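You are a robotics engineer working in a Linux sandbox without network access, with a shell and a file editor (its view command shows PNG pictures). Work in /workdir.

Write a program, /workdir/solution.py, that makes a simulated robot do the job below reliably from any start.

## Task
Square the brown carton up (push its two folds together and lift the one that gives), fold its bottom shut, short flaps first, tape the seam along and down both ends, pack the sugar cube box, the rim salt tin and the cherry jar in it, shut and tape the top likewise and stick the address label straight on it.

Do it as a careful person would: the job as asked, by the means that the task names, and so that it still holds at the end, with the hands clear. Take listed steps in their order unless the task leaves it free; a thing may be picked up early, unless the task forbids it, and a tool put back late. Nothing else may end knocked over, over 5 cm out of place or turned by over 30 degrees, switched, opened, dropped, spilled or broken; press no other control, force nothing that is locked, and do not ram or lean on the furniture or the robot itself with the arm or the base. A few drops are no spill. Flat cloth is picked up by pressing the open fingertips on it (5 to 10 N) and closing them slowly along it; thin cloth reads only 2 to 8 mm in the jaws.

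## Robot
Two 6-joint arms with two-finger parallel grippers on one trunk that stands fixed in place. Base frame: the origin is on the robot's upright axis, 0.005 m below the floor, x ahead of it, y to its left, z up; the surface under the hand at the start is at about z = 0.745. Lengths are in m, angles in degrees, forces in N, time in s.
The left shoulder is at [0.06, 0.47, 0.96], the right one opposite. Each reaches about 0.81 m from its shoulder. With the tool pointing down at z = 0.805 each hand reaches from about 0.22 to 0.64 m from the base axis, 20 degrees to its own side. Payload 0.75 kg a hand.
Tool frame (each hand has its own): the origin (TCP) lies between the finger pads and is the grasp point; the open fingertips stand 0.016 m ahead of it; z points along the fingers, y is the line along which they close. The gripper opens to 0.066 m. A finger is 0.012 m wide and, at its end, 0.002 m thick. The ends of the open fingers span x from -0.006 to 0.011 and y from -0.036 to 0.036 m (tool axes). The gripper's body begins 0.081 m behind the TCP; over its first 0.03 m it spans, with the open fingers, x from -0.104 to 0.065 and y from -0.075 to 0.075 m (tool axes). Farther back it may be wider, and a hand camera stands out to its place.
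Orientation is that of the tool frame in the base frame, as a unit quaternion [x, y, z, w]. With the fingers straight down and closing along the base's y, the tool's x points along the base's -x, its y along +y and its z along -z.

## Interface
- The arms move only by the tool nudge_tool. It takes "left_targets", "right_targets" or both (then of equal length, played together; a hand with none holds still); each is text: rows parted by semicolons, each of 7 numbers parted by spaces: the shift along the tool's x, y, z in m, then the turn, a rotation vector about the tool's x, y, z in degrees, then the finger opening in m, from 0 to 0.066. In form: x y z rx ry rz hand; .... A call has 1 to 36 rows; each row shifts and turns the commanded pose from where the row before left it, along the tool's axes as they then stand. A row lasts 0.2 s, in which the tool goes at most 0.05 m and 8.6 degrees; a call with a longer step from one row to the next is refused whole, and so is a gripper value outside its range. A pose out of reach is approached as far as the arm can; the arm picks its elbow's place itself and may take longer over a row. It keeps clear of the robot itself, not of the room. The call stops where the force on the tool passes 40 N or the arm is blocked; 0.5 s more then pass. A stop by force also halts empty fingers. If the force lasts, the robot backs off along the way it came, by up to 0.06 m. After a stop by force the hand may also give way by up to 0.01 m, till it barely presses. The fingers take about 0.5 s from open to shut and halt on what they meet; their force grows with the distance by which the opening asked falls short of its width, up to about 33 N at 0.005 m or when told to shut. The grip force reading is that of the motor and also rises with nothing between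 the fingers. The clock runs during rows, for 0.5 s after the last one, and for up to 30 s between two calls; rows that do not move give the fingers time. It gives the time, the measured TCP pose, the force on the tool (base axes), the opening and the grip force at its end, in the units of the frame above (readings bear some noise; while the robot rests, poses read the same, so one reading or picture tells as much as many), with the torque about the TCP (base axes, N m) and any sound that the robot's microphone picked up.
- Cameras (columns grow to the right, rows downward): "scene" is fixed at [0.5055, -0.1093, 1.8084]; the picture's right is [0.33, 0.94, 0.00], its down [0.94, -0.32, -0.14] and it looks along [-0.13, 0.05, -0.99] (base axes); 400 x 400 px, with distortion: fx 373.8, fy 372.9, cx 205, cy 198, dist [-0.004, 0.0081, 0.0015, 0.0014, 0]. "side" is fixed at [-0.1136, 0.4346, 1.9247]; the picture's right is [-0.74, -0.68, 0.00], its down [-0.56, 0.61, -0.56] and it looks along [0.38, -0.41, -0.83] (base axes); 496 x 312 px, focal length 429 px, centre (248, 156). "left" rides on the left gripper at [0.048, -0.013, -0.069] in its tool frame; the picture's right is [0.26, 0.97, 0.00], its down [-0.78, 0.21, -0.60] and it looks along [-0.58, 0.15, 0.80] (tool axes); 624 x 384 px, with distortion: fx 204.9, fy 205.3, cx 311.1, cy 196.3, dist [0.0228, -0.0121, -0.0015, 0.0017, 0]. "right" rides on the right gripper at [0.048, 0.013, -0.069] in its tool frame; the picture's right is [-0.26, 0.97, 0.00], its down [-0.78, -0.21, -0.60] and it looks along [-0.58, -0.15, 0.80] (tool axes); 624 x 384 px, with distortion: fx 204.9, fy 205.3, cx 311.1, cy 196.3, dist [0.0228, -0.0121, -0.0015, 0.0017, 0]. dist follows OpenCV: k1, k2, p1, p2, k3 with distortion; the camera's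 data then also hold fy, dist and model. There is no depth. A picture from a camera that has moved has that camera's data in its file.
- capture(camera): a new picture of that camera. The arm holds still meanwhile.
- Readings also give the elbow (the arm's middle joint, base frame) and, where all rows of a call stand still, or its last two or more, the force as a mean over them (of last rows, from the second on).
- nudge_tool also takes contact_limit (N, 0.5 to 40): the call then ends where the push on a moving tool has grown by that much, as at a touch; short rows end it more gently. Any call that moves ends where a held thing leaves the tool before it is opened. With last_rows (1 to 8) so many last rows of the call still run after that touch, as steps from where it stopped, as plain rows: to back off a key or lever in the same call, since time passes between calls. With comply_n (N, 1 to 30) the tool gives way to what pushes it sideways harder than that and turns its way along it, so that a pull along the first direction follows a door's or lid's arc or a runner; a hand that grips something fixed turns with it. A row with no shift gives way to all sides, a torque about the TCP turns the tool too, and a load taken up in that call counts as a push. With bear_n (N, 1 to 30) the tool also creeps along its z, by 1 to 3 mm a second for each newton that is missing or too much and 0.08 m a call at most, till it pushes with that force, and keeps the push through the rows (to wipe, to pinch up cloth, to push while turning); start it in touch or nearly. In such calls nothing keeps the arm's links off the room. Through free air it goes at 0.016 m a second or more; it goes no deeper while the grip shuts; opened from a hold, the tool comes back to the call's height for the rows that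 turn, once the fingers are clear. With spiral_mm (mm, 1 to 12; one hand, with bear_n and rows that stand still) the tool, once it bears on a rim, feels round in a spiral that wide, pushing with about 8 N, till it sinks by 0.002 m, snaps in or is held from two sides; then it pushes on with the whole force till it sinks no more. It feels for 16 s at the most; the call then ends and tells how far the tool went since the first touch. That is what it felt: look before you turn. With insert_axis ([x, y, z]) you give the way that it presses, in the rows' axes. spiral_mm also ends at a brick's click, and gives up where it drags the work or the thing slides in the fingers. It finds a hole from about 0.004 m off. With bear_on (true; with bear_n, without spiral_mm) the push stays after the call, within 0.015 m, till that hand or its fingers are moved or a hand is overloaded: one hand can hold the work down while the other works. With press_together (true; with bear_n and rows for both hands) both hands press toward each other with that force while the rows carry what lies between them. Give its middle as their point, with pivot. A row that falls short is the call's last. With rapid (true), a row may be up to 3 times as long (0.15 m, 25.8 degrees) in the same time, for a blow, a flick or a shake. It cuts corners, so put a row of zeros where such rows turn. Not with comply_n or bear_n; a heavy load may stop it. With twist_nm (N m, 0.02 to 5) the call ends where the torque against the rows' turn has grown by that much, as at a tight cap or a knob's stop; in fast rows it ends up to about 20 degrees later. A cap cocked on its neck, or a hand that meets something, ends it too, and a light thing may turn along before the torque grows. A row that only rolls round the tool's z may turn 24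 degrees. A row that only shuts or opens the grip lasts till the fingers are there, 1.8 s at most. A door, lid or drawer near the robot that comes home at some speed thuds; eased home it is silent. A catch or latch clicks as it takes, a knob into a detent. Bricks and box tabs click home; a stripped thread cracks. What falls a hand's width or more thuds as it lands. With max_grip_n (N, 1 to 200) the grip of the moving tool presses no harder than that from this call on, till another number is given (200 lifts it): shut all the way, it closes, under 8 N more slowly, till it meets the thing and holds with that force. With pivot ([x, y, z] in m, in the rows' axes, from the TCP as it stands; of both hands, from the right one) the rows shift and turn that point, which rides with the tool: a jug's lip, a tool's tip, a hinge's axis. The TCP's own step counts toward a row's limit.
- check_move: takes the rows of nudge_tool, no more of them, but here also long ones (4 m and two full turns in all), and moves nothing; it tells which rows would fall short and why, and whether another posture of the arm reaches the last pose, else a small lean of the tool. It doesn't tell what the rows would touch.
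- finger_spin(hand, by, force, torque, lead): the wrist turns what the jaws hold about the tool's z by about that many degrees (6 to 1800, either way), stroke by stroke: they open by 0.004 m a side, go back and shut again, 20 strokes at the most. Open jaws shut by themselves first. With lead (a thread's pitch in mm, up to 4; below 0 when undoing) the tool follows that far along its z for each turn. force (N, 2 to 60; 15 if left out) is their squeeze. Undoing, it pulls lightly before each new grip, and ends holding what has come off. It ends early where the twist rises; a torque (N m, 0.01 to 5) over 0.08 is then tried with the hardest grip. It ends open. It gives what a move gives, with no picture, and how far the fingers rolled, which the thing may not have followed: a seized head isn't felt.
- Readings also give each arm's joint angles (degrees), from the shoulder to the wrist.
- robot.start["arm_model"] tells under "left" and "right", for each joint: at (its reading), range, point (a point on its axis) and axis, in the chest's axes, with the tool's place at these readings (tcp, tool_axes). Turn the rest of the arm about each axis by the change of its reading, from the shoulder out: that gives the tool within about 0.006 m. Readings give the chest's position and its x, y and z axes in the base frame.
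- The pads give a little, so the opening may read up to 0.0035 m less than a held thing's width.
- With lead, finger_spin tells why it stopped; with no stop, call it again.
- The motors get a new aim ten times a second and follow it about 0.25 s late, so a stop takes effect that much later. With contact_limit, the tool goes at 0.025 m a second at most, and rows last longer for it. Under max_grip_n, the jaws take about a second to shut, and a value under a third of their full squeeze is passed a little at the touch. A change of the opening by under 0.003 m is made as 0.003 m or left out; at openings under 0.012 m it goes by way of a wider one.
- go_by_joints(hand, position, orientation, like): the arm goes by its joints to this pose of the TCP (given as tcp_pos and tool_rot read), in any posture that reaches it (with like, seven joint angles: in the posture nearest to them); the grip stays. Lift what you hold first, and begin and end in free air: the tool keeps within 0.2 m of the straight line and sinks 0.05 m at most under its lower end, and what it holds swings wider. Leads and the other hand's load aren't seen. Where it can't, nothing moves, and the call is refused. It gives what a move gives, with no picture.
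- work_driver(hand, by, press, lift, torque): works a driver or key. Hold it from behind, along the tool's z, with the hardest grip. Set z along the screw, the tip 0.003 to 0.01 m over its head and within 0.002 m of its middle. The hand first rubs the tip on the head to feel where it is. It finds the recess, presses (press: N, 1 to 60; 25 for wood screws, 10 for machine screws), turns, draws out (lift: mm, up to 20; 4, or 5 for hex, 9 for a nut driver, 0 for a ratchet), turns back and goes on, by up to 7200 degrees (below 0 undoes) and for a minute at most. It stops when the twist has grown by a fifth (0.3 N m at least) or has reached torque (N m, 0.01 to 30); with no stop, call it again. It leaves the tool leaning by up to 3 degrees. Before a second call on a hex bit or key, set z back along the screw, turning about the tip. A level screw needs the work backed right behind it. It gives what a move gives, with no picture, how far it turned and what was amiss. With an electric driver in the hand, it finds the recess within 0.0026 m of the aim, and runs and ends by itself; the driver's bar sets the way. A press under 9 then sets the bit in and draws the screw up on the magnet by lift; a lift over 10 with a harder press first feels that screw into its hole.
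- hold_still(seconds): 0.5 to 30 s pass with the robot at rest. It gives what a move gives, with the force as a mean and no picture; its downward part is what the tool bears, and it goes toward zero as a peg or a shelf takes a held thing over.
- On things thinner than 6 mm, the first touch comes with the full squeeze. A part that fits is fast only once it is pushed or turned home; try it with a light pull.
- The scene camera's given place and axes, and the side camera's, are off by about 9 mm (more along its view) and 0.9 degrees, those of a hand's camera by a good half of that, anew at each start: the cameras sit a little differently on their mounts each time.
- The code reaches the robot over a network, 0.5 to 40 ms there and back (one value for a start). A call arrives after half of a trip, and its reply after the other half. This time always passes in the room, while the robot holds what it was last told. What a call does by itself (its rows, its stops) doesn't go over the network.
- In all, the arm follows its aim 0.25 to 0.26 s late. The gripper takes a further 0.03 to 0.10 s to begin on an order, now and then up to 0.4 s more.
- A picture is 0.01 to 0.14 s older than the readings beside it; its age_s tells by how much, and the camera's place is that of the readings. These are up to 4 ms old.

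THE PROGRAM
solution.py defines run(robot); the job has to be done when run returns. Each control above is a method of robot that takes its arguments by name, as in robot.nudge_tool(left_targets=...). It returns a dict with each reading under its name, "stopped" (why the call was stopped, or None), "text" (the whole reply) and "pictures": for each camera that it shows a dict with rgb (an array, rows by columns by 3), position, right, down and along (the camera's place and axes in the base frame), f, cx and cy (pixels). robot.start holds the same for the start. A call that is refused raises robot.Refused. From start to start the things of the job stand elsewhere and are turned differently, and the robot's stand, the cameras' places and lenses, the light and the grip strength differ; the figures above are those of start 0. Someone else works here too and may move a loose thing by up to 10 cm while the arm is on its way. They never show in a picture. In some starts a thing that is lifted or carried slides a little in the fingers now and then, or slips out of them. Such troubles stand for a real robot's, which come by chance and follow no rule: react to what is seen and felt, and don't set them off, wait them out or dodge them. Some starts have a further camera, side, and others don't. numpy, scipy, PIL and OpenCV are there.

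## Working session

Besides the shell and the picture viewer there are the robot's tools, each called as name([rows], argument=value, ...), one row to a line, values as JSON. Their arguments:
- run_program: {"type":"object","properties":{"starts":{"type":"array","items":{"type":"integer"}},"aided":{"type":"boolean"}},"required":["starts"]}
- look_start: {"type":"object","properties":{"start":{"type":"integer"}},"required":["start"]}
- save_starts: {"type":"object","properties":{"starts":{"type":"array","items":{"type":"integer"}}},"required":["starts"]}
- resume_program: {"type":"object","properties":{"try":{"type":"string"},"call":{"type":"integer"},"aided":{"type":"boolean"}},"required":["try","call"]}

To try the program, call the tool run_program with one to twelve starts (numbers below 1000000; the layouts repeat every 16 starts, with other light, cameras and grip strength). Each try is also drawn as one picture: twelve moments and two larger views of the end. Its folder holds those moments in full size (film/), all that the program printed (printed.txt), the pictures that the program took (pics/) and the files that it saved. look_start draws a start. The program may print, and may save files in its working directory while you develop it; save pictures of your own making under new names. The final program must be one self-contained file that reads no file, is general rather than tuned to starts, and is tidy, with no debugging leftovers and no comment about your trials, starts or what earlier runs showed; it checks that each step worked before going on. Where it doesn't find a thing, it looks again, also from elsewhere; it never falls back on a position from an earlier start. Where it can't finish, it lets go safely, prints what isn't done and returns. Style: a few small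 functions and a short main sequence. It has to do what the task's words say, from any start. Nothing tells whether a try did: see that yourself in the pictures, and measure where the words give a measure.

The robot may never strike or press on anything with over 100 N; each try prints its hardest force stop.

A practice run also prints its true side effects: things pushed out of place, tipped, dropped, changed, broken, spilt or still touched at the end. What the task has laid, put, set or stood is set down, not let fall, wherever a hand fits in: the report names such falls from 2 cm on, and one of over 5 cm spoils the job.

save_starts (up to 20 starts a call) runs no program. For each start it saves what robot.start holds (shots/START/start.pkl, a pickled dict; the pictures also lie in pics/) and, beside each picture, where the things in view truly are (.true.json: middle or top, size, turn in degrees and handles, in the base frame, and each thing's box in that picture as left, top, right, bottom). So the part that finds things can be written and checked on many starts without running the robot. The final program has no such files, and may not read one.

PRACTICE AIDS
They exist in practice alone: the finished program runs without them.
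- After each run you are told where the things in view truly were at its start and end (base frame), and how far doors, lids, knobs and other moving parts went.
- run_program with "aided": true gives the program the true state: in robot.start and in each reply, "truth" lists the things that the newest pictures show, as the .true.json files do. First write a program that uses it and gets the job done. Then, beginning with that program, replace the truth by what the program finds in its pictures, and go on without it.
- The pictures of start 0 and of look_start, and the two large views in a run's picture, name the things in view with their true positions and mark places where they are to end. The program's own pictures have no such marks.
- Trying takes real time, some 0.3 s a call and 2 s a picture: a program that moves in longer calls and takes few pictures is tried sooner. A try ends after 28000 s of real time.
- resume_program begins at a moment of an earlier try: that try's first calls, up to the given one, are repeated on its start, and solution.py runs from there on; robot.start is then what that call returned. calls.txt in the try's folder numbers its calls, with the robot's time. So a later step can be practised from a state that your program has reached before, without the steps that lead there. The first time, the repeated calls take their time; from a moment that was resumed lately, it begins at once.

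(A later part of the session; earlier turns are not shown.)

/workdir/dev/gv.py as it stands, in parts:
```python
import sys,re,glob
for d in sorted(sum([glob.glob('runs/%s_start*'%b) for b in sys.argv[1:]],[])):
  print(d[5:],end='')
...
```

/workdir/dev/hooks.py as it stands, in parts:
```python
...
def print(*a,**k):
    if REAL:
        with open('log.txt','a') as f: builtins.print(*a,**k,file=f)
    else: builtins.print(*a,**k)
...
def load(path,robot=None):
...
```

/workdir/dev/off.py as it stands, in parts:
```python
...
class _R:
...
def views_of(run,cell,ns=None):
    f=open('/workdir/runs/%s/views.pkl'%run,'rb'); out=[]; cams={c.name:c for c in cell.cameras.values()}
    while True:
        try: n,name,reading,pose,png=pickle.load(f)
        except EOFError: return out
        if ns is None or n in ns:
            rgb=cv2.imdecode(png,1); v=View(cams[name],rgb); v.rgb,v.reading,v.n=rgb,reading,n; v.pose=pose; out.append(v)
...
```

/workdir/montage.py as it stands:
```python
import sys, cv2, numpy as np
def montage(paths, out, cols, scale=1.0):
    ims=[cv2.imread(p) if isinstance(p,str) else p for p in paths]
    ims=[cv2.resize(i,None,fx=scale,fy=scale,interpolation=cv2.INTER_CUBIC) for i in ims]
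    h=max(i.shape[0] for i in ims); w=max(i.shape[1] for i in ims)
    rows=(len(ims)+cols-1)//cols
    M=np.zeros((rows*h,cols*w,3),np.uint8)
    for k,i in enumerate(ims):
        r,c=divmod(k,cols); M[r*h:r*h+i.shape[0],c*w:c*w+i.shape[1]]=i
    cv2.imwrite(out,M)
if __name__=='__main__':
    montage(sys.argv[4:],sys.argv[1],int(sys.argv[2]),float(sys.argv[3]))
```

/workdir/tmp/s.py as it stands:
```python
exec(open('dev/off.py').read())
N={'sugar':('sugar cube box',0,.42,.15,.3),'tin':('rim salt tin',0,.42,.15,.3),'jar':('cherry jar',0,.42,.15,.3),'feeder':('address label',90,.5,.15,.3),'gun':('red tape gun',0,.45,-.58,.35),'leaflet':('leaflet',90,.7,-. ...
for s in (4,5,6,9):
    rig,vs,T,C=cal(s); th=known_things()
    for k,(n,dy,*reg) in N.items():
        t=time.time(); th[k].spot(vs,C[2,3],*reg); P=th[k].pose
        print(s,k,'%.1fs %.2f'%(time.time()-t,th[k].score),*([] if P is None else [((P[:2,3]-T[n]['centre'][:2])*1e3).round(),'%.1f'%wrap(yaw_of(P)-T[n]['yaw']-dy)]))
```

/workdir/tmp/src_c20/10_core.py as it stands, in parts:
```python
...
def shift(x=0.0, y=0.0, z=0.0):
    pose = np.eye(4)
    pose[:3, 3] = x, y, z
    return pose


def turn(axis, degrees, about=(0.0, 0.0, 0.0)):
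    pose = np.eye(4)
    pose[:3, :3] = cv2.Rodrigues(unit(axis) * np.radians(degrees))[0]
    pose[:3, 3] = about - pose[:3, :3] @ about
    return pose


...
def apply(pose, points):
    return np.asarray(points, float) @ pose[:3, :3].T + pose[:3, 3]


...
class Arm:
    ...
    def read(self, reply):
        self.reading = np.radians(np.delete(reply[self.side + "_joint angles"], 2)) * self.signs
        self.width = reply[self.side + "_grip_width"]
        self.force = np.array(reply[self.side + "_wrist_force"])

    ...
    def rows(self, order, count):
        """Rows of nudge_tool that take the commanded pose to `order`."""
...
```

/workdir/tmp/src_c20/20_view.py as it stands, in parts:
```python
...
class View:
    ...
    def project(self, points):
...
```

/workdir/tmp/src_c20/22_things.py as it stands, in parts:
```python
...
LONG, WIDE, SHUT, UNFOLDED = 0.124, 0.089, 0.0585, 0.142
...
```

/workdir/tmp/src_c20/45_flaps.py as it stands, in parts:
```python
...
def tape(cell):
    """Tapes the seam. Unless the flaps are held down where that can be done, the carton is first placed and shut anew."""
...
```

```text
truly, parts that move: brown carton left bottom flap turns from 90 (shut) to 0 (open) degrees: 0 at the start, 0 to 107.4 on the way, 89.7 at the end; brown carton front bottom flap turns from 90 (shut) to 0 (open) degrees: 0 at the start, -0.1 to 90.3 on the way, 90 at the end; brown carton left wall turns from 90 (shut) to 0 (open) degrees: 2 at the start, 2 to 135 on the way, 91.4 at the end; brown carton back bottom flap turns from 90 (shut) to 0 (open) degrees: 0 at the start, -0.4 to 90.3 on the way, 90 at the end; brown carton left top flap turns from 90 (shut) to 0 (open) degrees: 0 at the start, 0 to 107.5 on the way, 89.8 at the end; brown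 carton back wall turns from 90 (shut) to 0 (open) degrees: 178 at the start, 45 to 178 on the way, 88.6 at the end; brown carton front top flap turns from 90 (shut) to 0 (open) degrees: 0 at the start, -0.4 to 90.3 on the way, 90 at the end; brown carton back top flap turns from 90 (shut) to 0 (open) degrees: 0 at the start, 0 to 90.3 on the way, 89.1 at the end

start 302: the program ran to its end; ended at 1685 s after 836 calls; force stops 0; side effects: none; picture: runs/148_start302/film.png
truly, at the start (base frame, m): brown carton middle [0.339, -0.093, 0.745], turned -91.0 degrees; sugar cube box middle [0.24, 0.155, 0.76], turned -91.0 degrees; brown carton inside top [0.289, -0.092, 0.832], turned -91.0 degrees; rim salt tin middle [0.388, 0.073, 0.76], turned -108.0 degrees; cherry jar middle [0.471, 0.057, 0.773], turned 162.0 degrees; address label middle [0.451, 0.179, 0.819], turned -91.0 degrees; brown carton left wall middle [0.34, -0.058, 0.752], turned to 2.0 degrees (shut 90.0, open 0.0); label feeder middle [0.477, 0.179, 0.781], turned -91.0 degrees; brown carton left bottom flap middle [0.245, -0.055, 0.752], turned to 0.0 degrees (shut 90.0, open 0.0); brown carton front bottom flap middle [0.24, -0.09, 0.745], turned to 0.0 degrees (shut 90.0, open 0.0); brown carton left top flap middle [0.435, -0.06, 0.752], turned to 0.0 degrees (shut 90.0, open 0.0); brown carton front top flap middle [0.438, -0.095, 0.745], turned to 0.0 degrees (shut 90.0, open 0.0); brown carton back wall middle [0.334, -0.263, 0.755], turned to 178.0 degrees (shut 90.0, open 0.0); brown carton back bottom flap middle [0.236, -0.26, 0.755], turned to 0.0 degrees (shut 90.0, open 0.0); brown carton back top flap middle [0.433, -0.265, 0.755], turned to 0.0 degrees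 (shut 90.0, open 0.0); brown carton right wall middle [0.334, -0.298, 0.748], turned to 2.0 degrees (shut 90.0, open 0.0)
truly, at the end (base frame, m): brown carton middle [0.494, -0.111, 0.801], turned -45.0 degrees; sugar cube box middle [0.435, -0.176, 0.767], turned 135.0 degrees; brown carton inside top [0.433, -0.173, 0.751], turned -45.0 degrees; rim salt tin middle [0.371, -0.113, 0.768], turned 27.0 degrees; cherry jar middle [0.494, -0.238, 0.781], turned 88.0 degrees; address label middle [0.451, -0.13, 0.858], turned -135.0 degrees; red tape gun middle [0.348, -0.529, 0.772], turned 9.0 degrees; brown carton back top flap middle [0.398, -0.2, 0.856], turned to 90.1 degrees (shut 90.0, open 0.0); brown carton right top flap middle [0.488, -0.225, 0.853], turned to 89.9 degrees (shut 90.0, open 0.0); brown carton back wall middle [0.368, -0.23, 0.801], turned to 88.2 degrees (shut 90.0, open 0.0)
truly, parts that move: brown carton left wall turns from 90 (shut) to 0 (open) degrees: 2 at the start, 2 to 135 on the way, 91.8 at the end; brown carton left bottom flap turns from 90 (shut) to 0 (open) degrees: 0 at the start, 0 to 103.1 on the way, 89.7 at the end; brown carton front bottom flap turns from 90 (shut) to 0 (open) degrees: 0 at the start, -0.1 to 90.3 on the way, 90 at the end; brown carton left top flap turns from 90 (shut) to 0 (open) degrees: 0 at the start, 0 to 107.2 on the way, 89.9 at the end; brown carton front top flap turns from 90 (shut) to 0 (open) degrees: 0 at the start, -0.7 to 90.3 on the way, 90.2 at the end; brown carton back wall turns from 90 (shut) to 0 (open) degrees: 178 at the start, 45 to 178 on the way, 88.2 at the end; brown carton back bottom flap turns from 90 (shut) to 0 (open) degrees: 0 at the start, -0.3 to 90.3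 on the way, 90 at the end; brown carton back top flap turns from 90 (shut) to 0 (open) degrees: 0 at the start, -0.2 to 90.3 on the way, 90.1 at the end

start 303: the program ran to its end; ended at 1487 s after 753 calls; force stops 0; side effects: none; picture: runs/148_start303/film.png
truly, at the start (base frame, m): brown carton middle [0.3, -0.109, 0.739], turned -97.0 degrees; sugar cube box middle [0.459, 0.177, 0.754], turned 112.0 degrees; brown carton inside top [0.251, -0.103, 0.825], turned -97.0 degrees; rim salt tin middle [0.473, 0.036, 0.754], turned -62.0 degrees; cherry jar middle [0.317, 0.14, 0.767], turned 146.0 degrees; address label middle [0.563, 0.171, 0.812], turned -109.0 degrees; brown carton left wall middle [0.305, -0.074, 0.746], turned to 2.0 degrees (shut 90.0, open 0.0); brown carton left top flap middle [0.399, -0.086, 0.746], turned to 0.0 degrees (shut 90.0, open 0.0); brown carton front top flap middle [0.399, -0.121, 0.739], turned to 0.0 degrees (shut 90.0, open 0.0); brown carton left bottom flap middle [0.21, -0.063, 0.746], turned to 0.0 degrees (shut 90.0, open 0.0); brown carton front bottom flap middle [0.202, -0.097, 0.739], turned to 0.0 degrees (shut 90.0, open 0.0); brown carton back wall middle [0.28, -0.278, 0.748], turned to 178.0 degrees (shut 90.0, open 0.0); brown carton back top flap middle [0.378, -0.29, 0.748], turned to 0.0 degrees (shut 90.0, open 0.0); brown carton back bottom flap middle [0.182, -0.266, 0.748], turned to 0.0 degrees (shut 90.0, open 0.0); label feeder middle [0.588, 0.162, 0.774], turned -109.0 degrees
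truly, at the end (base frame, m): brown carton middle [0.465, -0.126, 0.794], turned -54.0 degrees; sugar cube box middle [0.401, -0.182, 0.76], turned -54.0 degrees; brown carton inside top [0.395, -0.177, 0.745], turned -54.0 degrees; rim salt tin middle [0.351, -0.112, 0.761], turned -128.0 degrees; cherry jar middle [0.447, -0.248, 0.774], turned 32.0 degrees; address label middle [0.418, -0.141, 0.852], turned -143.0 degrees; red tape gun middle [0.36, -0.517, 0.766], turned -6.0 degrees; brown carton right top flap middle [0.441, -0.238, 0.846], turned to 90.0 degrees (shut 90.0, open 0.0); brown carton back top flap middle [0.357, -0.199, 0.85], turned to 90.1 degrees (shut 90.0, open 0.0); brown carton back wall middle [0.322, -0.224, 0.794], turned to 88.1 degrees (shut 90.0, open 0.0)
truly, parts that move: brown carton left wall turns from 90 (shut) to 0 (open) degrees: 2 at the start, 2 to 135 on the way, 91.9 at the end; brown carton left top flap turns from 90 (shut) to 0 (open) degrees: 0 at the start, 0 to 105.4 on the way, 90 at the end; brown carton front top flap turns from 90 (shut) to 0 (open) degrees: 0 at the start, -0.7 to 90.3 on the way, 90.2 at the end; brown carton left bottom flap turns from 90 (shut) to 0 (open) degrees: 0 at the start, 0 to 106.2 on the way, 89.7 at the end; brown carton front bottom flap turns from 90 (shut) to 0 (open) degrees: 0 at the start, 0 to 90.3 on the way, 90 at the end; brown carton back wall turns from 90 (shut) to 0 (open) degrees: 178 at the start, 45 to 178 on the way, 88.1 at the end; brown carton back top flap turns from 90 (shut) to 0 (open) degrees: 0 at the start, 0 to 90.3 on the way, 90.1 at the end; brown carton back bottom flap turns from 90 (shut) to 0 (open) degrees: 0 at the start, 0 to 90.3 on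 the way, 90 at the end

start 304: the program ran to its end; ended at 1531 s after 755 calls; force stops 1, the hardest at 40 N; side effects: none; picture: runs/148_start304/film.png
truly, at the start (base frame, m): brown carton middle [0.407, -0.194, 0.746], turned -92.0 degrees; sugar cube box middle [0.505, -0.037, 0.762], turned -11.0 degrees; brown carton inside top [0.357, -0.192, 0.833], turned -92.0 degrees; rim salt tin middle [0.382, 0.242, 0.762], turned -99.0 degrees; cherry jar middle [0.388, -0.016, 0.775], turned -57.0 degrees; address label middle [0.491, 0.12, 0.82], turned -92.0 degrees; label feeder middle [0.517, 0.12, 0.782], turned -92.0 degrees; brown carton left wall middle [0.408, -0.159, 0.753], turned to 2.0 degrees (shut 90.0, open 0.0); brown carton left bottom flap middle [0.314, -0.155, 0.753], turned to 0.0 degrees (shut 90.0, open 0.0); brown carton front bottom flap middle [0.308, -0.19, 0.746], turned to 0.0 degrees (shut 90.0, open 0.0); brown carton left top flap middle [0.503, -0.163, 0.753], turned to 0.0 degrees (shut 90.0, open 0.0); brown carton front top flap middle [0.506, -0.199, 0.746], turned to 0.0 degrees (shut 90.0, open 0.0); brown carton back wall middle [0.4, -0.364, 0.756], turned to 178.0 degrees (shut 90.0, open 0.0); brown carton back bottom flap middle [0.301, -0.36, 0.756], turned to 0.0 degrees (shut 90.0, open 0.0); brown carton back top flap middle [0.498, -0.368, 0.756], turned to 0.0 degrees (shut 90.0, open 0.0); leaflet middle [0.752, -0.249, 0.877], turned -92.0 degrees
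truly, at the end (base frame, m): brown carton middle [0.483, -0.161, 0.802], turned -55.0 degrees; sugar cube box middle [0.413, -0.212, 0.769], turned -56.0 degrees; brown carton inside top [0.412, -0.21, 0.752], turned -55.0 degrees; rim salt tin middle [0.369, -0.141, 0.769], turned -155.0 degrees; cherry jar middle [0.461, -0.282, 0.782], turned -112.0 degrees; address label middle [0.438, -0.177, 0.86], turned -145.0 degrees; brown carton right top flap middle [0.456, -0.272, 0.854], turned to 90.0 degrees (shut 90.0, open 0.0); brown carton back top flap middle [0.373, -0.23, 0.858], turned to 90.1 degrees (shut 90.0, open 0.0); red tape gun middle [0.382, -0.589, 0.774], turned 7.0 degrees; brown carton right wall middle [0.479, -0.308, 0.802], turned to 91.6 degrees (shut 90.0, open 0.0); brown carton back wall middle [0.338, -0.255, 0.802], turned to 88.4 degrees (shut 90.0, open 0.0); brown carton front top flap middle [0.448, -0.185, 0.857], turned to 90.2 degrees (shut 90.0, open 0.0)
truly, parts that move: brown carton left wall turns from 90 (shut) to 0 (open) degrees: 2 at the start, 2 to 135 on the way, 91.6 at the end; brown carton left bottom flap turns from 90 (shut) to 0 (open) degrees: 0 at the start, 0 to 110.1 on the way, 89.7 at the end; brown carton front bottom flap turns from 90 (shut) to 0 (open) degrees: 0 at the start, 0 to 90.3 on the way, 90 at the end; brown carton left top flap turns from 90 (shut) to 0 (open) degrees: 0 at the start, 0 to 106.3 on the way, 90 at the end; brown carton front top flap turns from 90 (shut) to 0 (open) degrees: 0 at the start, -0.1 to 90.3 on the way, 90.2 at the end; brown carton back wall turns from 90 (shut) to 0 (open) degrees: 178 at the start, 45 to 178 on the way, 88.4 at the end; brown carton back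 bottom flap turns from 90 (shut) to 0 (open) degrees: 0 at the start, -0.1 to 90.3 on the way, 90 at the end; brown carton back top flap turns from 90 (shut) to 0 (open) degrees: 0 at the start, -0.2 to 90.3 on the way, 90.1 at the end

start 305: the program ran to its end; ended at 1375 s after 687 calls; force stops 0; side effects: none; picture: runs/148_start305/film.png
truly, at the start (base frame, m): brown carton middle [0.392, -0.229, 0.745], turned -87.0 degrees; sugar cube box middle [0.275, 0.011, 0.76], turned -87.0 degrees; brown carton inside top [0.342, -0.231, 0.831], turned -87.0 degrees; rim salt tin middle [0.429, 0.166, 0.76], turned -84.0 degrees; cherry jar middle [0.285, 0.147, 0.773], turned 18.0 degrees; address label middle [0.483, 0.051, 0.818], turned -87.0 degrees; label feeder middle [0.509, 0.052, 0.78], turned -87.0 degrees; brown carton left wall middle [0.39, -0.194, 0.752], turned to 2.0 degrees (shut 90.0, open 0.0); brown carton left bottom flap middle [0.295, -0.198, 0.752], turned to 0.0 degrees (shut 90.0, open 0.0); brown carton front bottom flap middle [0.293, -0.234, 0.745], turned to 0.0 degrees (shut 90.0, open 0.0); brown carton left top flap middle [0.485, -0.189, 0.752], turned to 0.0 degrees (shut 90.0, open 0.0); brown carton front top flap middle [0.49, -0.224, 0.745], turned to 0.0 degrees (shut 90.0, open 0.0); brown carton back wall middle [0.4, -0.399, 0.754], turned to 178.0 degrees (shut 90.0, open 0.0); brown carton back bottom flap middle [0.301, -0.403, 0.754], turned to 0.0 degrees (shut 90.0, open 0.0); brown carton back top flap middle [0.498, -0.394, 0.754], turned to 0.0 degrees (shut 90.0, open 0.0)
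truly, at the end (base frame, m): brown carton middle [0.456, -0.133, 0.8], turned -55.0 degrees; sugar cube box middle [0.391, -0.186, 0.767], turned -55.0 degrees; brown carton inside top [0.385, -0.183, 0.751], turned -55.0 degrees; rim salt tin middle [0.338, -0.116, 0.767], turned -106.0 degrees; cherry jar middle [0.437, -0.253, 0.78], turned -127.0 degrees; address label middle [0.41, -0.148, 0.858], turned -145.0 degrees; brown carton back top flap middle [0.346, -0.203, 0.856], turned to 90.1 degrees (shut 90.0, open 0.0); brown carton right top flap middle [0.43, -0.244, 0.852], turned to 89.9 degrees (shut 90.0, open 0.0); brown carton back wall middle [0.311, -0.228, 0.8], turned to 88.1 degrees (shut 90.0, open 0.0)
truly, parts that move: brown carton left wall turns from 90 (shut) to 0 (open) degrees: 2 at the start, 2 to 135 on the way, 91.9 at the end; brown carton left bottom flap turns from 90 (shut) to 0 (open) degrees: 0 at the start, 0 to 107.9 on the way, 89.7 at the end; brown carton front bottom flap turns from 90 (shut) to 0 (open) degrees: 0 at the start, -0.2 to 90.3 on the way, 90 at the end; brown carton left top flap turns from 90 (shut) to 0 (open) degrees: 0 at the start, 0 to 105.3 on the way, 89.9 at the end; brown carton front top flap turns from 90 (shut) to 0 (open) degrees: 0 at the start, -1 to 90.3 on the way, 90.2 at the end; brown carton back wall turns from 90 (shut) to 0 (open) degrees: 178 at the start, 45 to 178 on the way, 88.1 at the end; brown carton back bottom flap turns from 90 (shut) to 0 (open) degrees: 0 at the start, -0.4 to 90.3 on the way, 90 at the end; brown carton back top flap turns from 90 (shut) to 0 (open) degrees: 0 at the start, 0 to 90.3 on the way, 90.1 at the end

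start 306: the program ran to its end; ended at 1349 s after 676 calls; force stops 0; side effects: none; picture: runs/148_start306/film.png
truly, at the start (base frame, m): brown carton middle [0.353, -0.16, 0.743], turned -89.0 degrees; sugar cube box middle [0.475, 0.249, 0.758], turned -107.0 degrees; brown carton inside top [0.304, -0.162, 0.83], turned -89.0 degrees; rim salt tin middle [0.427, 0.068, 0.758], turned 107.0 degrees; cherry jar middle [0.583, 0.188, 0.771], turned 15.0 degrees; address label middle [0.606, 0.046, 0.817], turned -130.0 degrees; brown carton left wall middle [0.352, -0.125, 0.75], turned to 2.0 degrees (shut 90.0, open 0.0); brown carton left bottom flap middle [0.257, -0.128, 0.75], turned to 0.0 degrees (shut 90.0, open 0.0); brown carton front bottom flap middle [0.254, -0.163, 0.743], turned to 0.0 degrees (shut 90.0, open 0.0); brown carton left top flap middle [0.447, -0.123, 0.75], turned to 0.0 degrees (shut 90.0, open 0.0); brown carton front top flap middle [0.452, -0.158, 0.743], turned to 0.0 degrees (shut 90.0, open 0.0); brown carton back wall middle [0.357, -0.33, 0.753], turned to 178.0 degrees (shut 90.0, open 0.0); brown carton back bottom flap middle [0.258, -0.333, 0.753], turned to 0.0 degrees (shut 90.0, open 0.0); brown carton back top flap middle [0.456, -0.328, 0.753], turned to 0.0 degrees (shut 90.0, open 0.0); label feeder middle [0.626, 0.029, 0.779], turned -130.0 degrees
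truly, at the end (base frame, m): brown carton middle [0.455, -0.13, 0.799], turned -53.0 degrees; sugar cube box middle [0.389, -0.181, 0.766], turned 127.0 degrees; brown carton inside top [0.386, -0.182, 0.749], turned -53.0 degrees; rim salt tin middle [0.34, -0.117, 0.766], turned -136.0 degrees; cherry jar middle [0.438, -0.25, 0.779], turned -48.0 degrees; address label middle [0.409, -0.144, 0.856], turned -144.0 degrees; brown carton right top flap middle [0.433, -0.243, 0.851], turned to 89.9 degrees (shut 90.0, open 0.0); brown carton back top flap middle [0.348, -0.205, 0.854], turned to 90.1 degrees (shut 90.0, open 0.0); brown carton right wall middle [0.457, -0.278, 0.799], turned to 91.6 degrees (shut 90.0, open 0.0); brown carton back wall middle [0.313, -0.231, 0.799], turned to 88.4 degrees (shut 90.0, open 0.0)
truly, parts that move: brown carton left wall turns from 90 (shut) to 0 (open) degrees: 2 at the start, 2 to 135 on the way, 91.6 at the end; brown carton left bottom flap turns from 90 (shut) to 0 (open) degrees: 0 at the start, 0 to 106.6 on the way, 89.7 at the end; brown carton front bottom flap turns from 90 (shut) to 0 (open) degrees: 0 at the start, -0.3 to 90.3 on the way, 90 at the end; brown carton left top flap turns from 90 (shut) to 0 (open) degrees: 0 at the start, 0 to 102.2 on the way, 89.9 at the end; brown carton front top flap turns from 90 (shut) to 0 (open) degrees: 0 at the start, -0.3 to 90.3 on the way, 90.2 at the end; brown carton back wall turns from 90 (shut) to 0 (open) degrees: 178 at the start, 45 to 178 on the way, 88.4 at the end; brown carton back bottom flap turns from 90 (shut) to 0 (open) degrees: 0 at the start, -0.2 to 90.3 on the way, 90 at the end; brown carton back top flap turns from 90 (shut) to 0 (open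) degrees: 0 at the start, 0 to 90.3 on the way, 90.1 at the end
```

```bash
cd /workdir; md5sum solution.py; for k in $(seq 295 306); do echo "$k: $(cat runs/148_start$k/printed.txt | head -3 | cut -c1-200)"; done; ls runs/148_start301 runs/148_start301/film; cat dev/cl.py; cat tmp/clean_129.py | head -5 | cut -c1-150
```

```text
d44f3882aaecf9f43fc585e283a978e0  solution.py
295: 
296: 
297: 
298: 
299: 
300: 
301: 
302: 
303: 
304: 
305: 
306: 
runs/148_start301:
calls.txt
film
film.png
pics
printed.txt
solution.py

runs/148_start301/film:
00_0s.png
01_89s.png
02_210s.png
03_374s.png
04_654s.png
05_843s.png
06_1122s.png
07_1407s.png
08_1675s.png
09_1879s.png
10_2185s.png
11_2227s.png
exec(open('/workdir/dev/off.py').read())
import json
from PIL import Image
def clean(run):
    """cell calibrated from a clean run's pictures; returns cell, view(n)"""
    k=int(run.split('start')[1]); c=Cell(_R(k)); cams={m.name:m for m in c.cameras.values()}; seats={n:m.seat.copy() for n,m in cams.items()}
    def view(n,r=run,flip=0):
        f=glob.glob('/workdir/runs/%s/pics/%03d_*.png'%(r,n))[0]; name=f.split('_')[-1][:-4]; m=cams[name]; rgb=np.array(Image.open(f).convert('RGB')); v=View(m,rgb); v.rgb=rgb
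        if m.arm:
            d=json.load(open(f[:-3]+'json')); P=shift(*d['position']); P[:3,:3]=Rotation.from_matrix(np.column_stack([d['right'],d['down'],d['along']])).as_matrix()
            off=m.arm.offset; m.arm.offset=np.zeros(6); lo,hi=JOINT_LOW.copy(),JOINT_HIGH.copy(); JOINT_LOW[:]-=.1; JOINT_HIGH[:]+=.1
            qs=m.arm.postures(P@inverse(seats[name])); JOINT_LOW[:],JOINT_HIGH[:]=lo,hi; m.arm.offset=off; v.reading=qs[min(flip,len(qs)-1)]; v.settle()
        return v
    ns=sorted(int(os.path.basename(f)[:-4].split('_')[0]) for f in glob.glob('/workdir/runs/%s/pics/*.png'%run))
    vs=[view(n) for n in ns if n][:18]; flat=c.carton
    flat.spot(vs,np.array([.38,-.16,.74]),.24); flat.pose=calibrate(vs,flat.pose); c.survey=vs
    return c,view
def things_of(c):
    for name,t in c.things.items():
        x,y={"gun":(0.45,-0.58),"leaflet":(0.7,-0.25)}.get(name,(0.45,0.18)); t.spot(c.survey,np.array([x,y,c.carton.pose[2,3]]),.32)
    c.table,c.gun_home=find_table(c.survey,c.besides()),c.things['gun'].pose
def world(k,dz=0):
    W,table,arms=pickle.load(open('/workdir/tmp/w%d.pkl'%k,'rb')); c=Dry(_R(k)); c.carton.pose=W['flat']; c.table=table
    for n,t in c.things.items(): t.pose=W[n]
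    for a,(o,s) in zip(c.arms,arms): a.offset=o; a.shoulder=s-dz*Z
    c.gun_home=W['gun']; return c
def room(c,motion,option,things):
    r=Rehearsal(c,things,-.02)
    try: motion(r,*option); return '%3d'%round(r.room*1e3)
    except Failed as e: return '  x' if 'room' in str(e) else '  r'
"""Erects a flat carton, tapes its bottom, packs three goods, tapes its top and labels it."""
import contextlib
import copy
import itertools
from functools import cached_property
```

View /workdir/runs/148_start301/film.png

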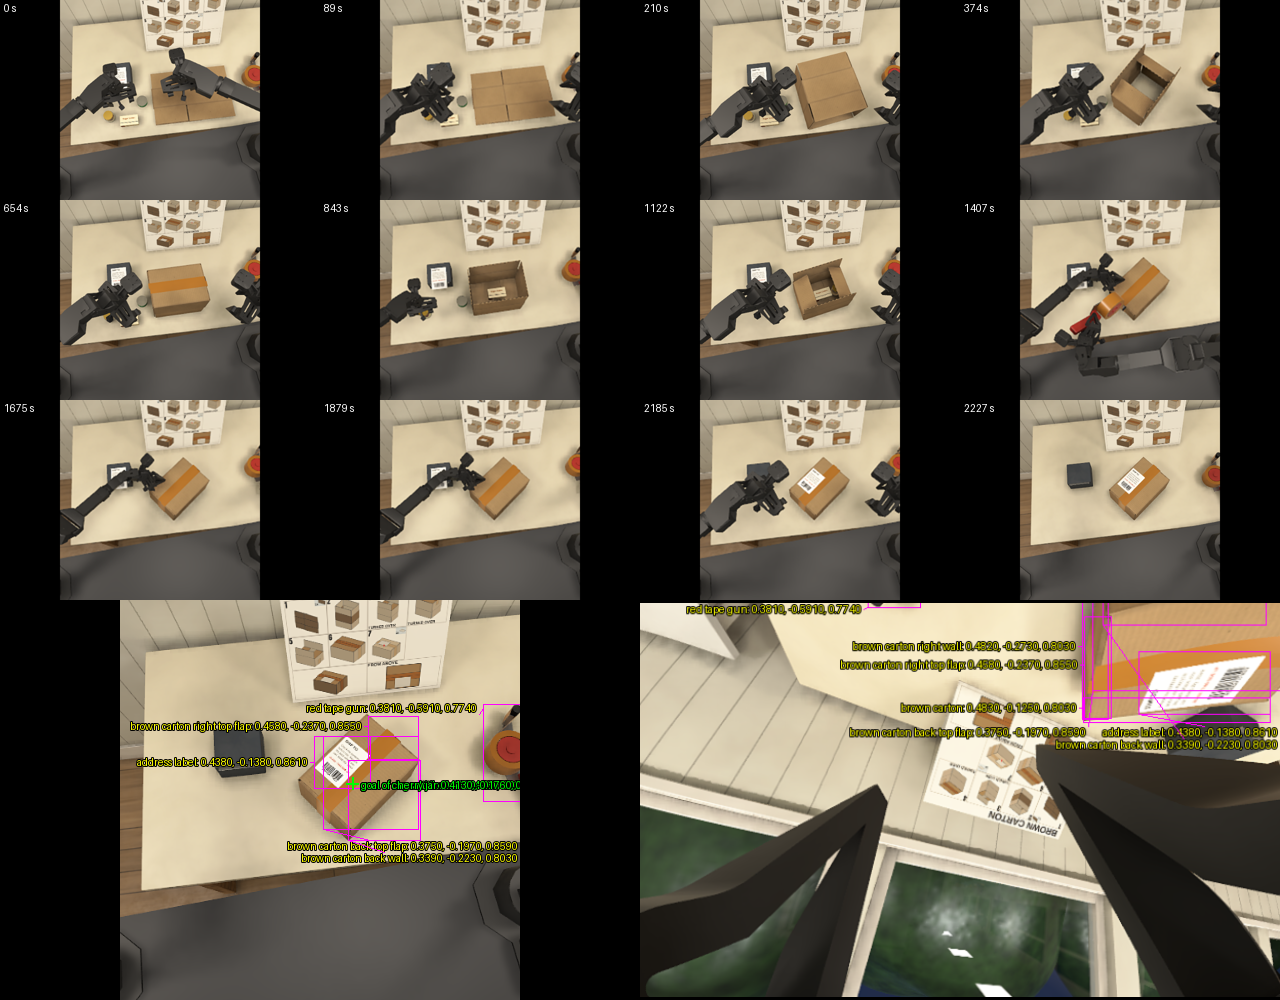

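```bash
cd /workdir && cat > dev/ends.py <<'E'
import sys,glob,json,os,re,numpy as np,cv2
from scipy import ndimage
def pics(run): return sorted(((int(os.path.basename(f).split('_')[0]),f) for f in glob.glob('/workdir/runs/%s/pics/*.png'%run)))
def triples(run):
    P=pics(run); nm=[f.split('_')[-1][:-4] for n,f in P]
    return [(i,P[i][0],P[i][1],P[i+1][1],P[i+2][1]) for i in range(20,len(P)-2) if nm[i:i+3]==['left','right','scene']],P,nm
def crop(f,p=None,w=210,h=150,k=1.25):
    im=cv2.imread(f); d=json.load(open(f[:-3]+'json')); R=np.array([d['right'],d['down'],d['along']])
    side=1 if 'left' in f else -1
    v=np.array([-.12*.37-.048,.013*side,.37+.069]); T=np.array([[.26*side,.97,0],[-.78,.21*side,-.6],[-.58,.15*side,.8]]); c=T@v
    u=c[:2]/c[2]*205+(311,196); up=-R@np.array([0,0,1.]); c2=c-.01*up; dv=c2[:2]/c2[2]*205+(311,196)-u
    M=cv2.getRotationMatrix2D(tuple(u),np.degrees(np.arctan2(dv[0],-dv[1])),k); M[:,2]+=np.array([w/2,h*.55])-u
    return cv2.warpAffine(im,M,(w,h),flags=cv2.INTER_CUBIC)
if __name__=='__main__':
    b=sys.argv[1]; rows=[]
    for k in map(int,sys.argv[2:]):
        run='%s_start%d'%(b,k); T,P,nm=triples(run)
        taped=[t for t in T if nm[t[0]-3:t[0]]==['right']*3]
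        row=[]
        for t in (taped[0],T[-1]):
            for f in t[2:4]:
                im=crop(f,w=200,h=200,k=.95 if t is taped[0] else 1.15); cv2.putText(im,'%d #%d'%(k,t[1]),(2,12),0,.4,(0,255,0)); row.append(im)
        rows.append(np.hstack(row))
    rows+=[0*rows[0]]*(len(rows)%2)
    cv2.imwrite('/workdir/tmp/ends.png',np.vstack([np.hstack(rows[i:i+2]) for i in range(0,len(rows),2)]))
E
python3 dev/ends.py 148 $(seq 295 306); awk '$4=="go_by_joints"||$4=="capture"{printf "%s:%s%s ", $1, int($2), substr($4,1,1)}' runs/148_start301/calls.txt | cut -c1-4000 | tr ' ' '\n' | awk -F: '$2+0>1250' | tr '\n' ' '; sed -n '700,705p' runs/148_start301/calls.txt
```

```text
627:1262c 654:1329c 655:1329c 660:1341c 666:1352c 672:1366c 686:1411g 688:1413g 696:1421g 698:1423g 700:1424g 702:1426g 704:1428g 706:1430g 708:1432g 710:1434g 712:1436g 714:1437g 717:1440g 719:1442g 722:1445g 724:1447g 727:1450g 729:1451g 732:1454g 734:1456g 737:1458g 739:1460g 760:1506c 761:1506c 767:1519c 773:1530c 779:1545c 794:1592g 796:1594g 798:1596g 800:1597g 802:1599g 804:1601g 806:1603g 808:1605g 810:1607g 812:1608g 816:1612g 818:1614g 821:1617g 823:1618g 831:1627g 833:1629g 839:1636g 841:1637g 879:1695c 880:1695c 886:1708c 892:1719c 898:1734c 912:1778g 914:1780g 917:1783g 919:1784g 921:1787g 923:1788g 926:1791g 928:1793g 934:1799g 936:1801g 938:1802g 940:1804g 942:1806g 944:1808g 946:1810g 948:1811g 950:1814g 952:1815g 954:1817g 956:1819g 959:1822g 961:1824g 968:1832g 970:1833g 976:1839g 978:1841g 1017:1900c 1018:1900c 1024:1914c 1030:1924c 1036:1939c 1051:1986g 1053:1988g 1055:1990g 1057:1991g 1059:1994g 1061:1995g 1105:2074c 1106:2074c 1107:2074c 1112:2082c 1174:2184c 1175:2184c 1176:2184c 1182:2192c 1183:2192c 1188:2200c 1195:2214c 700 1424.9 s go_by_joints
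701 1425.8 s nudge_tool
702 1426.5 s go_by_joints
703 1427.7 s nudge_tool
704 1428.4 s go_by_joints
705 1429.5 s nudge_tool
```

View /workdir/tmp/ends.png

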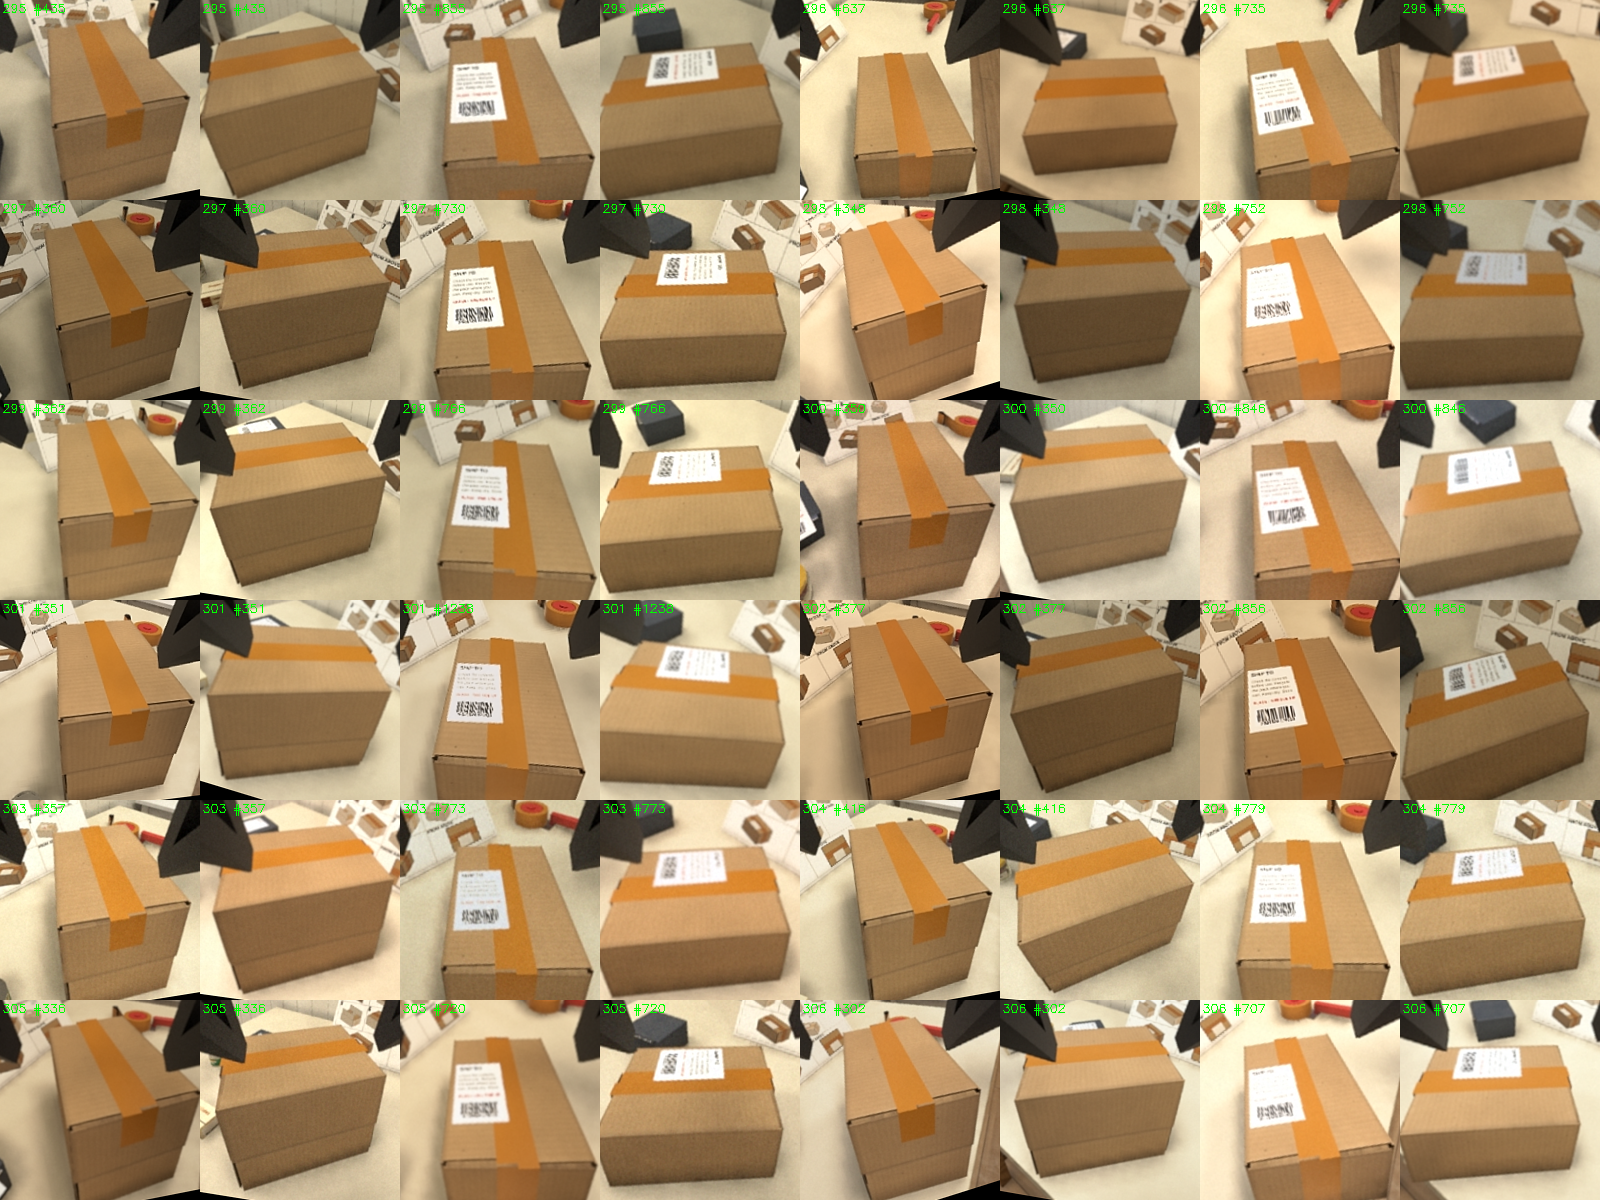

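```bash
cd /workdir && cat > tmp/z.py <<'E'
import sys; sys.path.insert(0,'dev')
from ends import *
T,P,nm=triples('148_start295'); print([t[1] for t in T]); print([(n,m[0]) for (n,f),m in zip(P,nm)][-22:])
ims=[crop(t[2],w=400,h=480,k=2.2) for t in T[-2:]]+[cv2.resize(cv2.imread(T[-1][4]),(480,480))]
T2=triples('148_start303')[0]; ims.append(crop(T2[-1][2],w=400,h=480,k=2.2))
cv2.imwrite('tmp/z.png',np.hstack(ims))
E
python3 tmp/z.py; awk '$1>=690 && $1<=770{printf "%s:%s%s ", $1, $2, substr($4,1,1)}' runs/148_start295/calls.txt; ls runs/148_start295/film
```

```text
[52, 144, 185, 237, 269, 287, 305, 330, 435, 505, 536, 583, 608, 654, 671, 698, 785, 855]
[(671, 'l'), (672, 'r'), (673, 's'), (698, 'l'), (699, 'r'), (700, 's'), (732, 'r'), (733, 's'), (739, 'r'), (745, 'r'), (751, 'r'), (785, 'l'), (786, 'r'), (787, 's'), (792, 'l'), (855, 'l'), (856, 'r'), (857, 's'), (863, 'r'), (864, 's'), (869, 'r'), (876, 'r')]
690:1374.4n 691:1375.4h 692:1375.4c 693:1378.5n 694:1386.2n 695:1388.9n 696:1390.0n 697:1391.1h 698:1391.1c 699:1395.0n 700:1395.9n 701:1396.8n 702:1404.6n 703:1407.7n 704:1408.6n 705:1409.7n 706:1413.2n 707:1414.1n 708:1415.0n 709:1422.8n 710:1430.6n 711:1435.7n 712:1443.4n 713:1444.5n 714:1450.9n 715:1451.8n 716:1452.7n 717:1454.7n 718:1455.8n 719:1461.5n 720:1464.0n 721:1471.8n 722:1472.9n 723:1474.2n 724:1476.8n 725:1478.1n 726:1481.2n 727:1489.2n 728:1490.0n 729:1491.4n 730:1492.4h 731:1492.4c 732:1492.4c 733:1492.5c 734:1494.1n 735:1498.0n 736:1500.1n 737:1501.1h 738:1501.1c 739:1502.3n 740:1504.5g 741:1506.1n 742:1507.8n 743:1509.8n 744:1511.1n 745:1517.4n 746:1519.1n 747:1523.5n 748:1525.6n 749:1529.1n 750:1533.3n 751:1536.8n 752:1537.7n 753:1538.7n 754:1539.6n 755:1540.5n 756:1542.4n 757:1543.4n 758:1544.3n 759:1545.2n 760:1546.1n 761:1548.0n 762:1549.0n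 763:1549.9n 764:1550.8n 765:1551.7n 766:1553.5n 767:1558.0n 768:1560.0n 769:1560.9n 770:1561.8n 00_0s.png
01_44s.png
02_163s.png
03_242s.png
04_355s.png
05_511s.png
06_730s.png
07_888s.png
08_1018s.png
09_1200s.png
10_1571s.png
11_1650s.png
```

View /workdir/tmp/z.png

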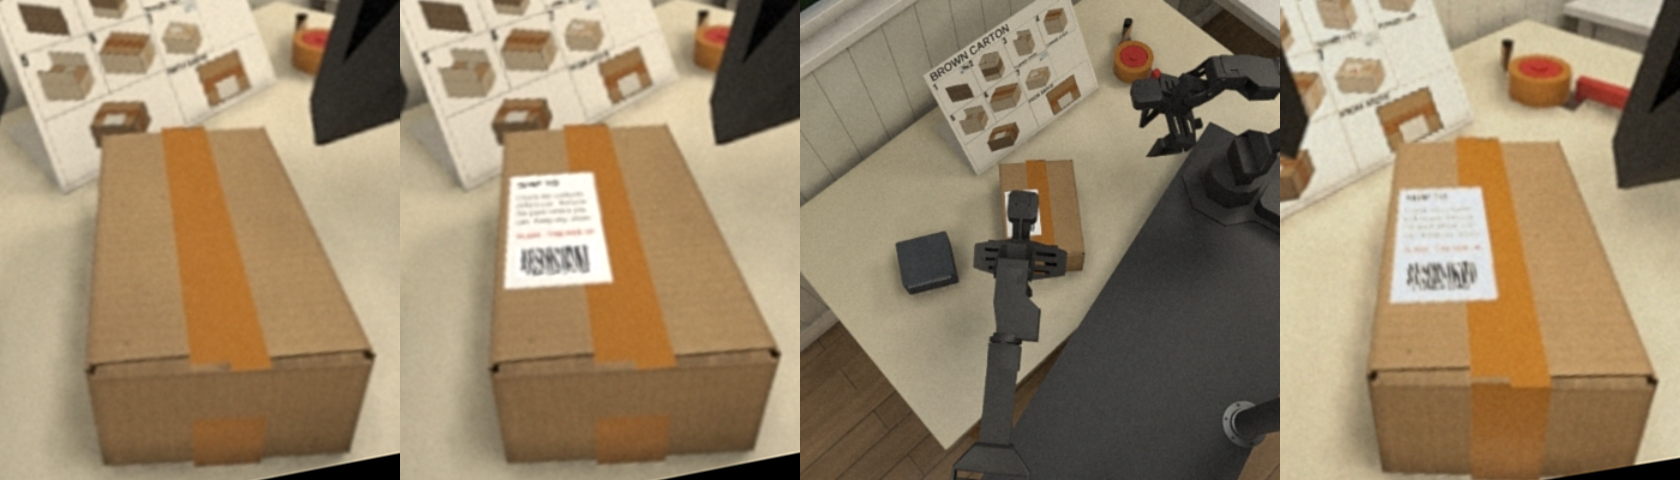

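```bash
cd /workdir && cat > tmp/tl.py <<'E'
exec(open('dev/off.py').read())
def wall(v,F,side,res=.0016):
    T=F@shift(side*(LONG))@turn(Z,90*side)@turn(X,90)
    xs=np.arange(-.05,.05,res); ys=np.arange(-.03,.075,res)[::-1]; G=np.stack(np.meshgrid(xs,ys),-1); uv=v.project(apply(T,np.dstack([G,0*G[...,0]]))).astype(np.float32)
    return cv2.remap(v.rgb[...,::-1].copy(),uv[...,0],uv[...,1],cv2.INTER_CUBIC)
def tapes(batches):
    for b in batches:
        for d in sorted(glob.glob('runs/%s_start*'%b)):
            for f in sorted(glob.glob(d+'/tape[0-9]*.pkl'),key=lambda f:int(f.split('tape')[-1][:-4])):
                n=int(f.split('tape')[-1][:-4]); c=load(f[5:-4],_R()); yield d[5:],n,c,views_of(d[5:],c,range(n-2,n+1))
if __name__=='__main__':
    ims=[]
    for run,n,c,vs in tapes(sys.argv[1:]):
        im=wall(vs[0],c.carton.frame,-1); im=np.vstack([np.zeros((11,im.shape[1],3),np.uint8),im]); cv2.putText(im,run[1:3]+'.'+run[9:]+'bt'[c.carton.ends[0]==SHUT],(0,9),0,.36,(0,255,0)); ims.append(im)
    ims+=[0*ims[0]]*(-len(ims)%23)
    cv2.imwrite('tmp/tl.png',np.vstack([np.hstack(ims[i:i+23]) for i in range(0,len(ims),23)]))
E
python3 tmp/tl.py 116 117 120 135 142 143
```

```text
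(no output)
```

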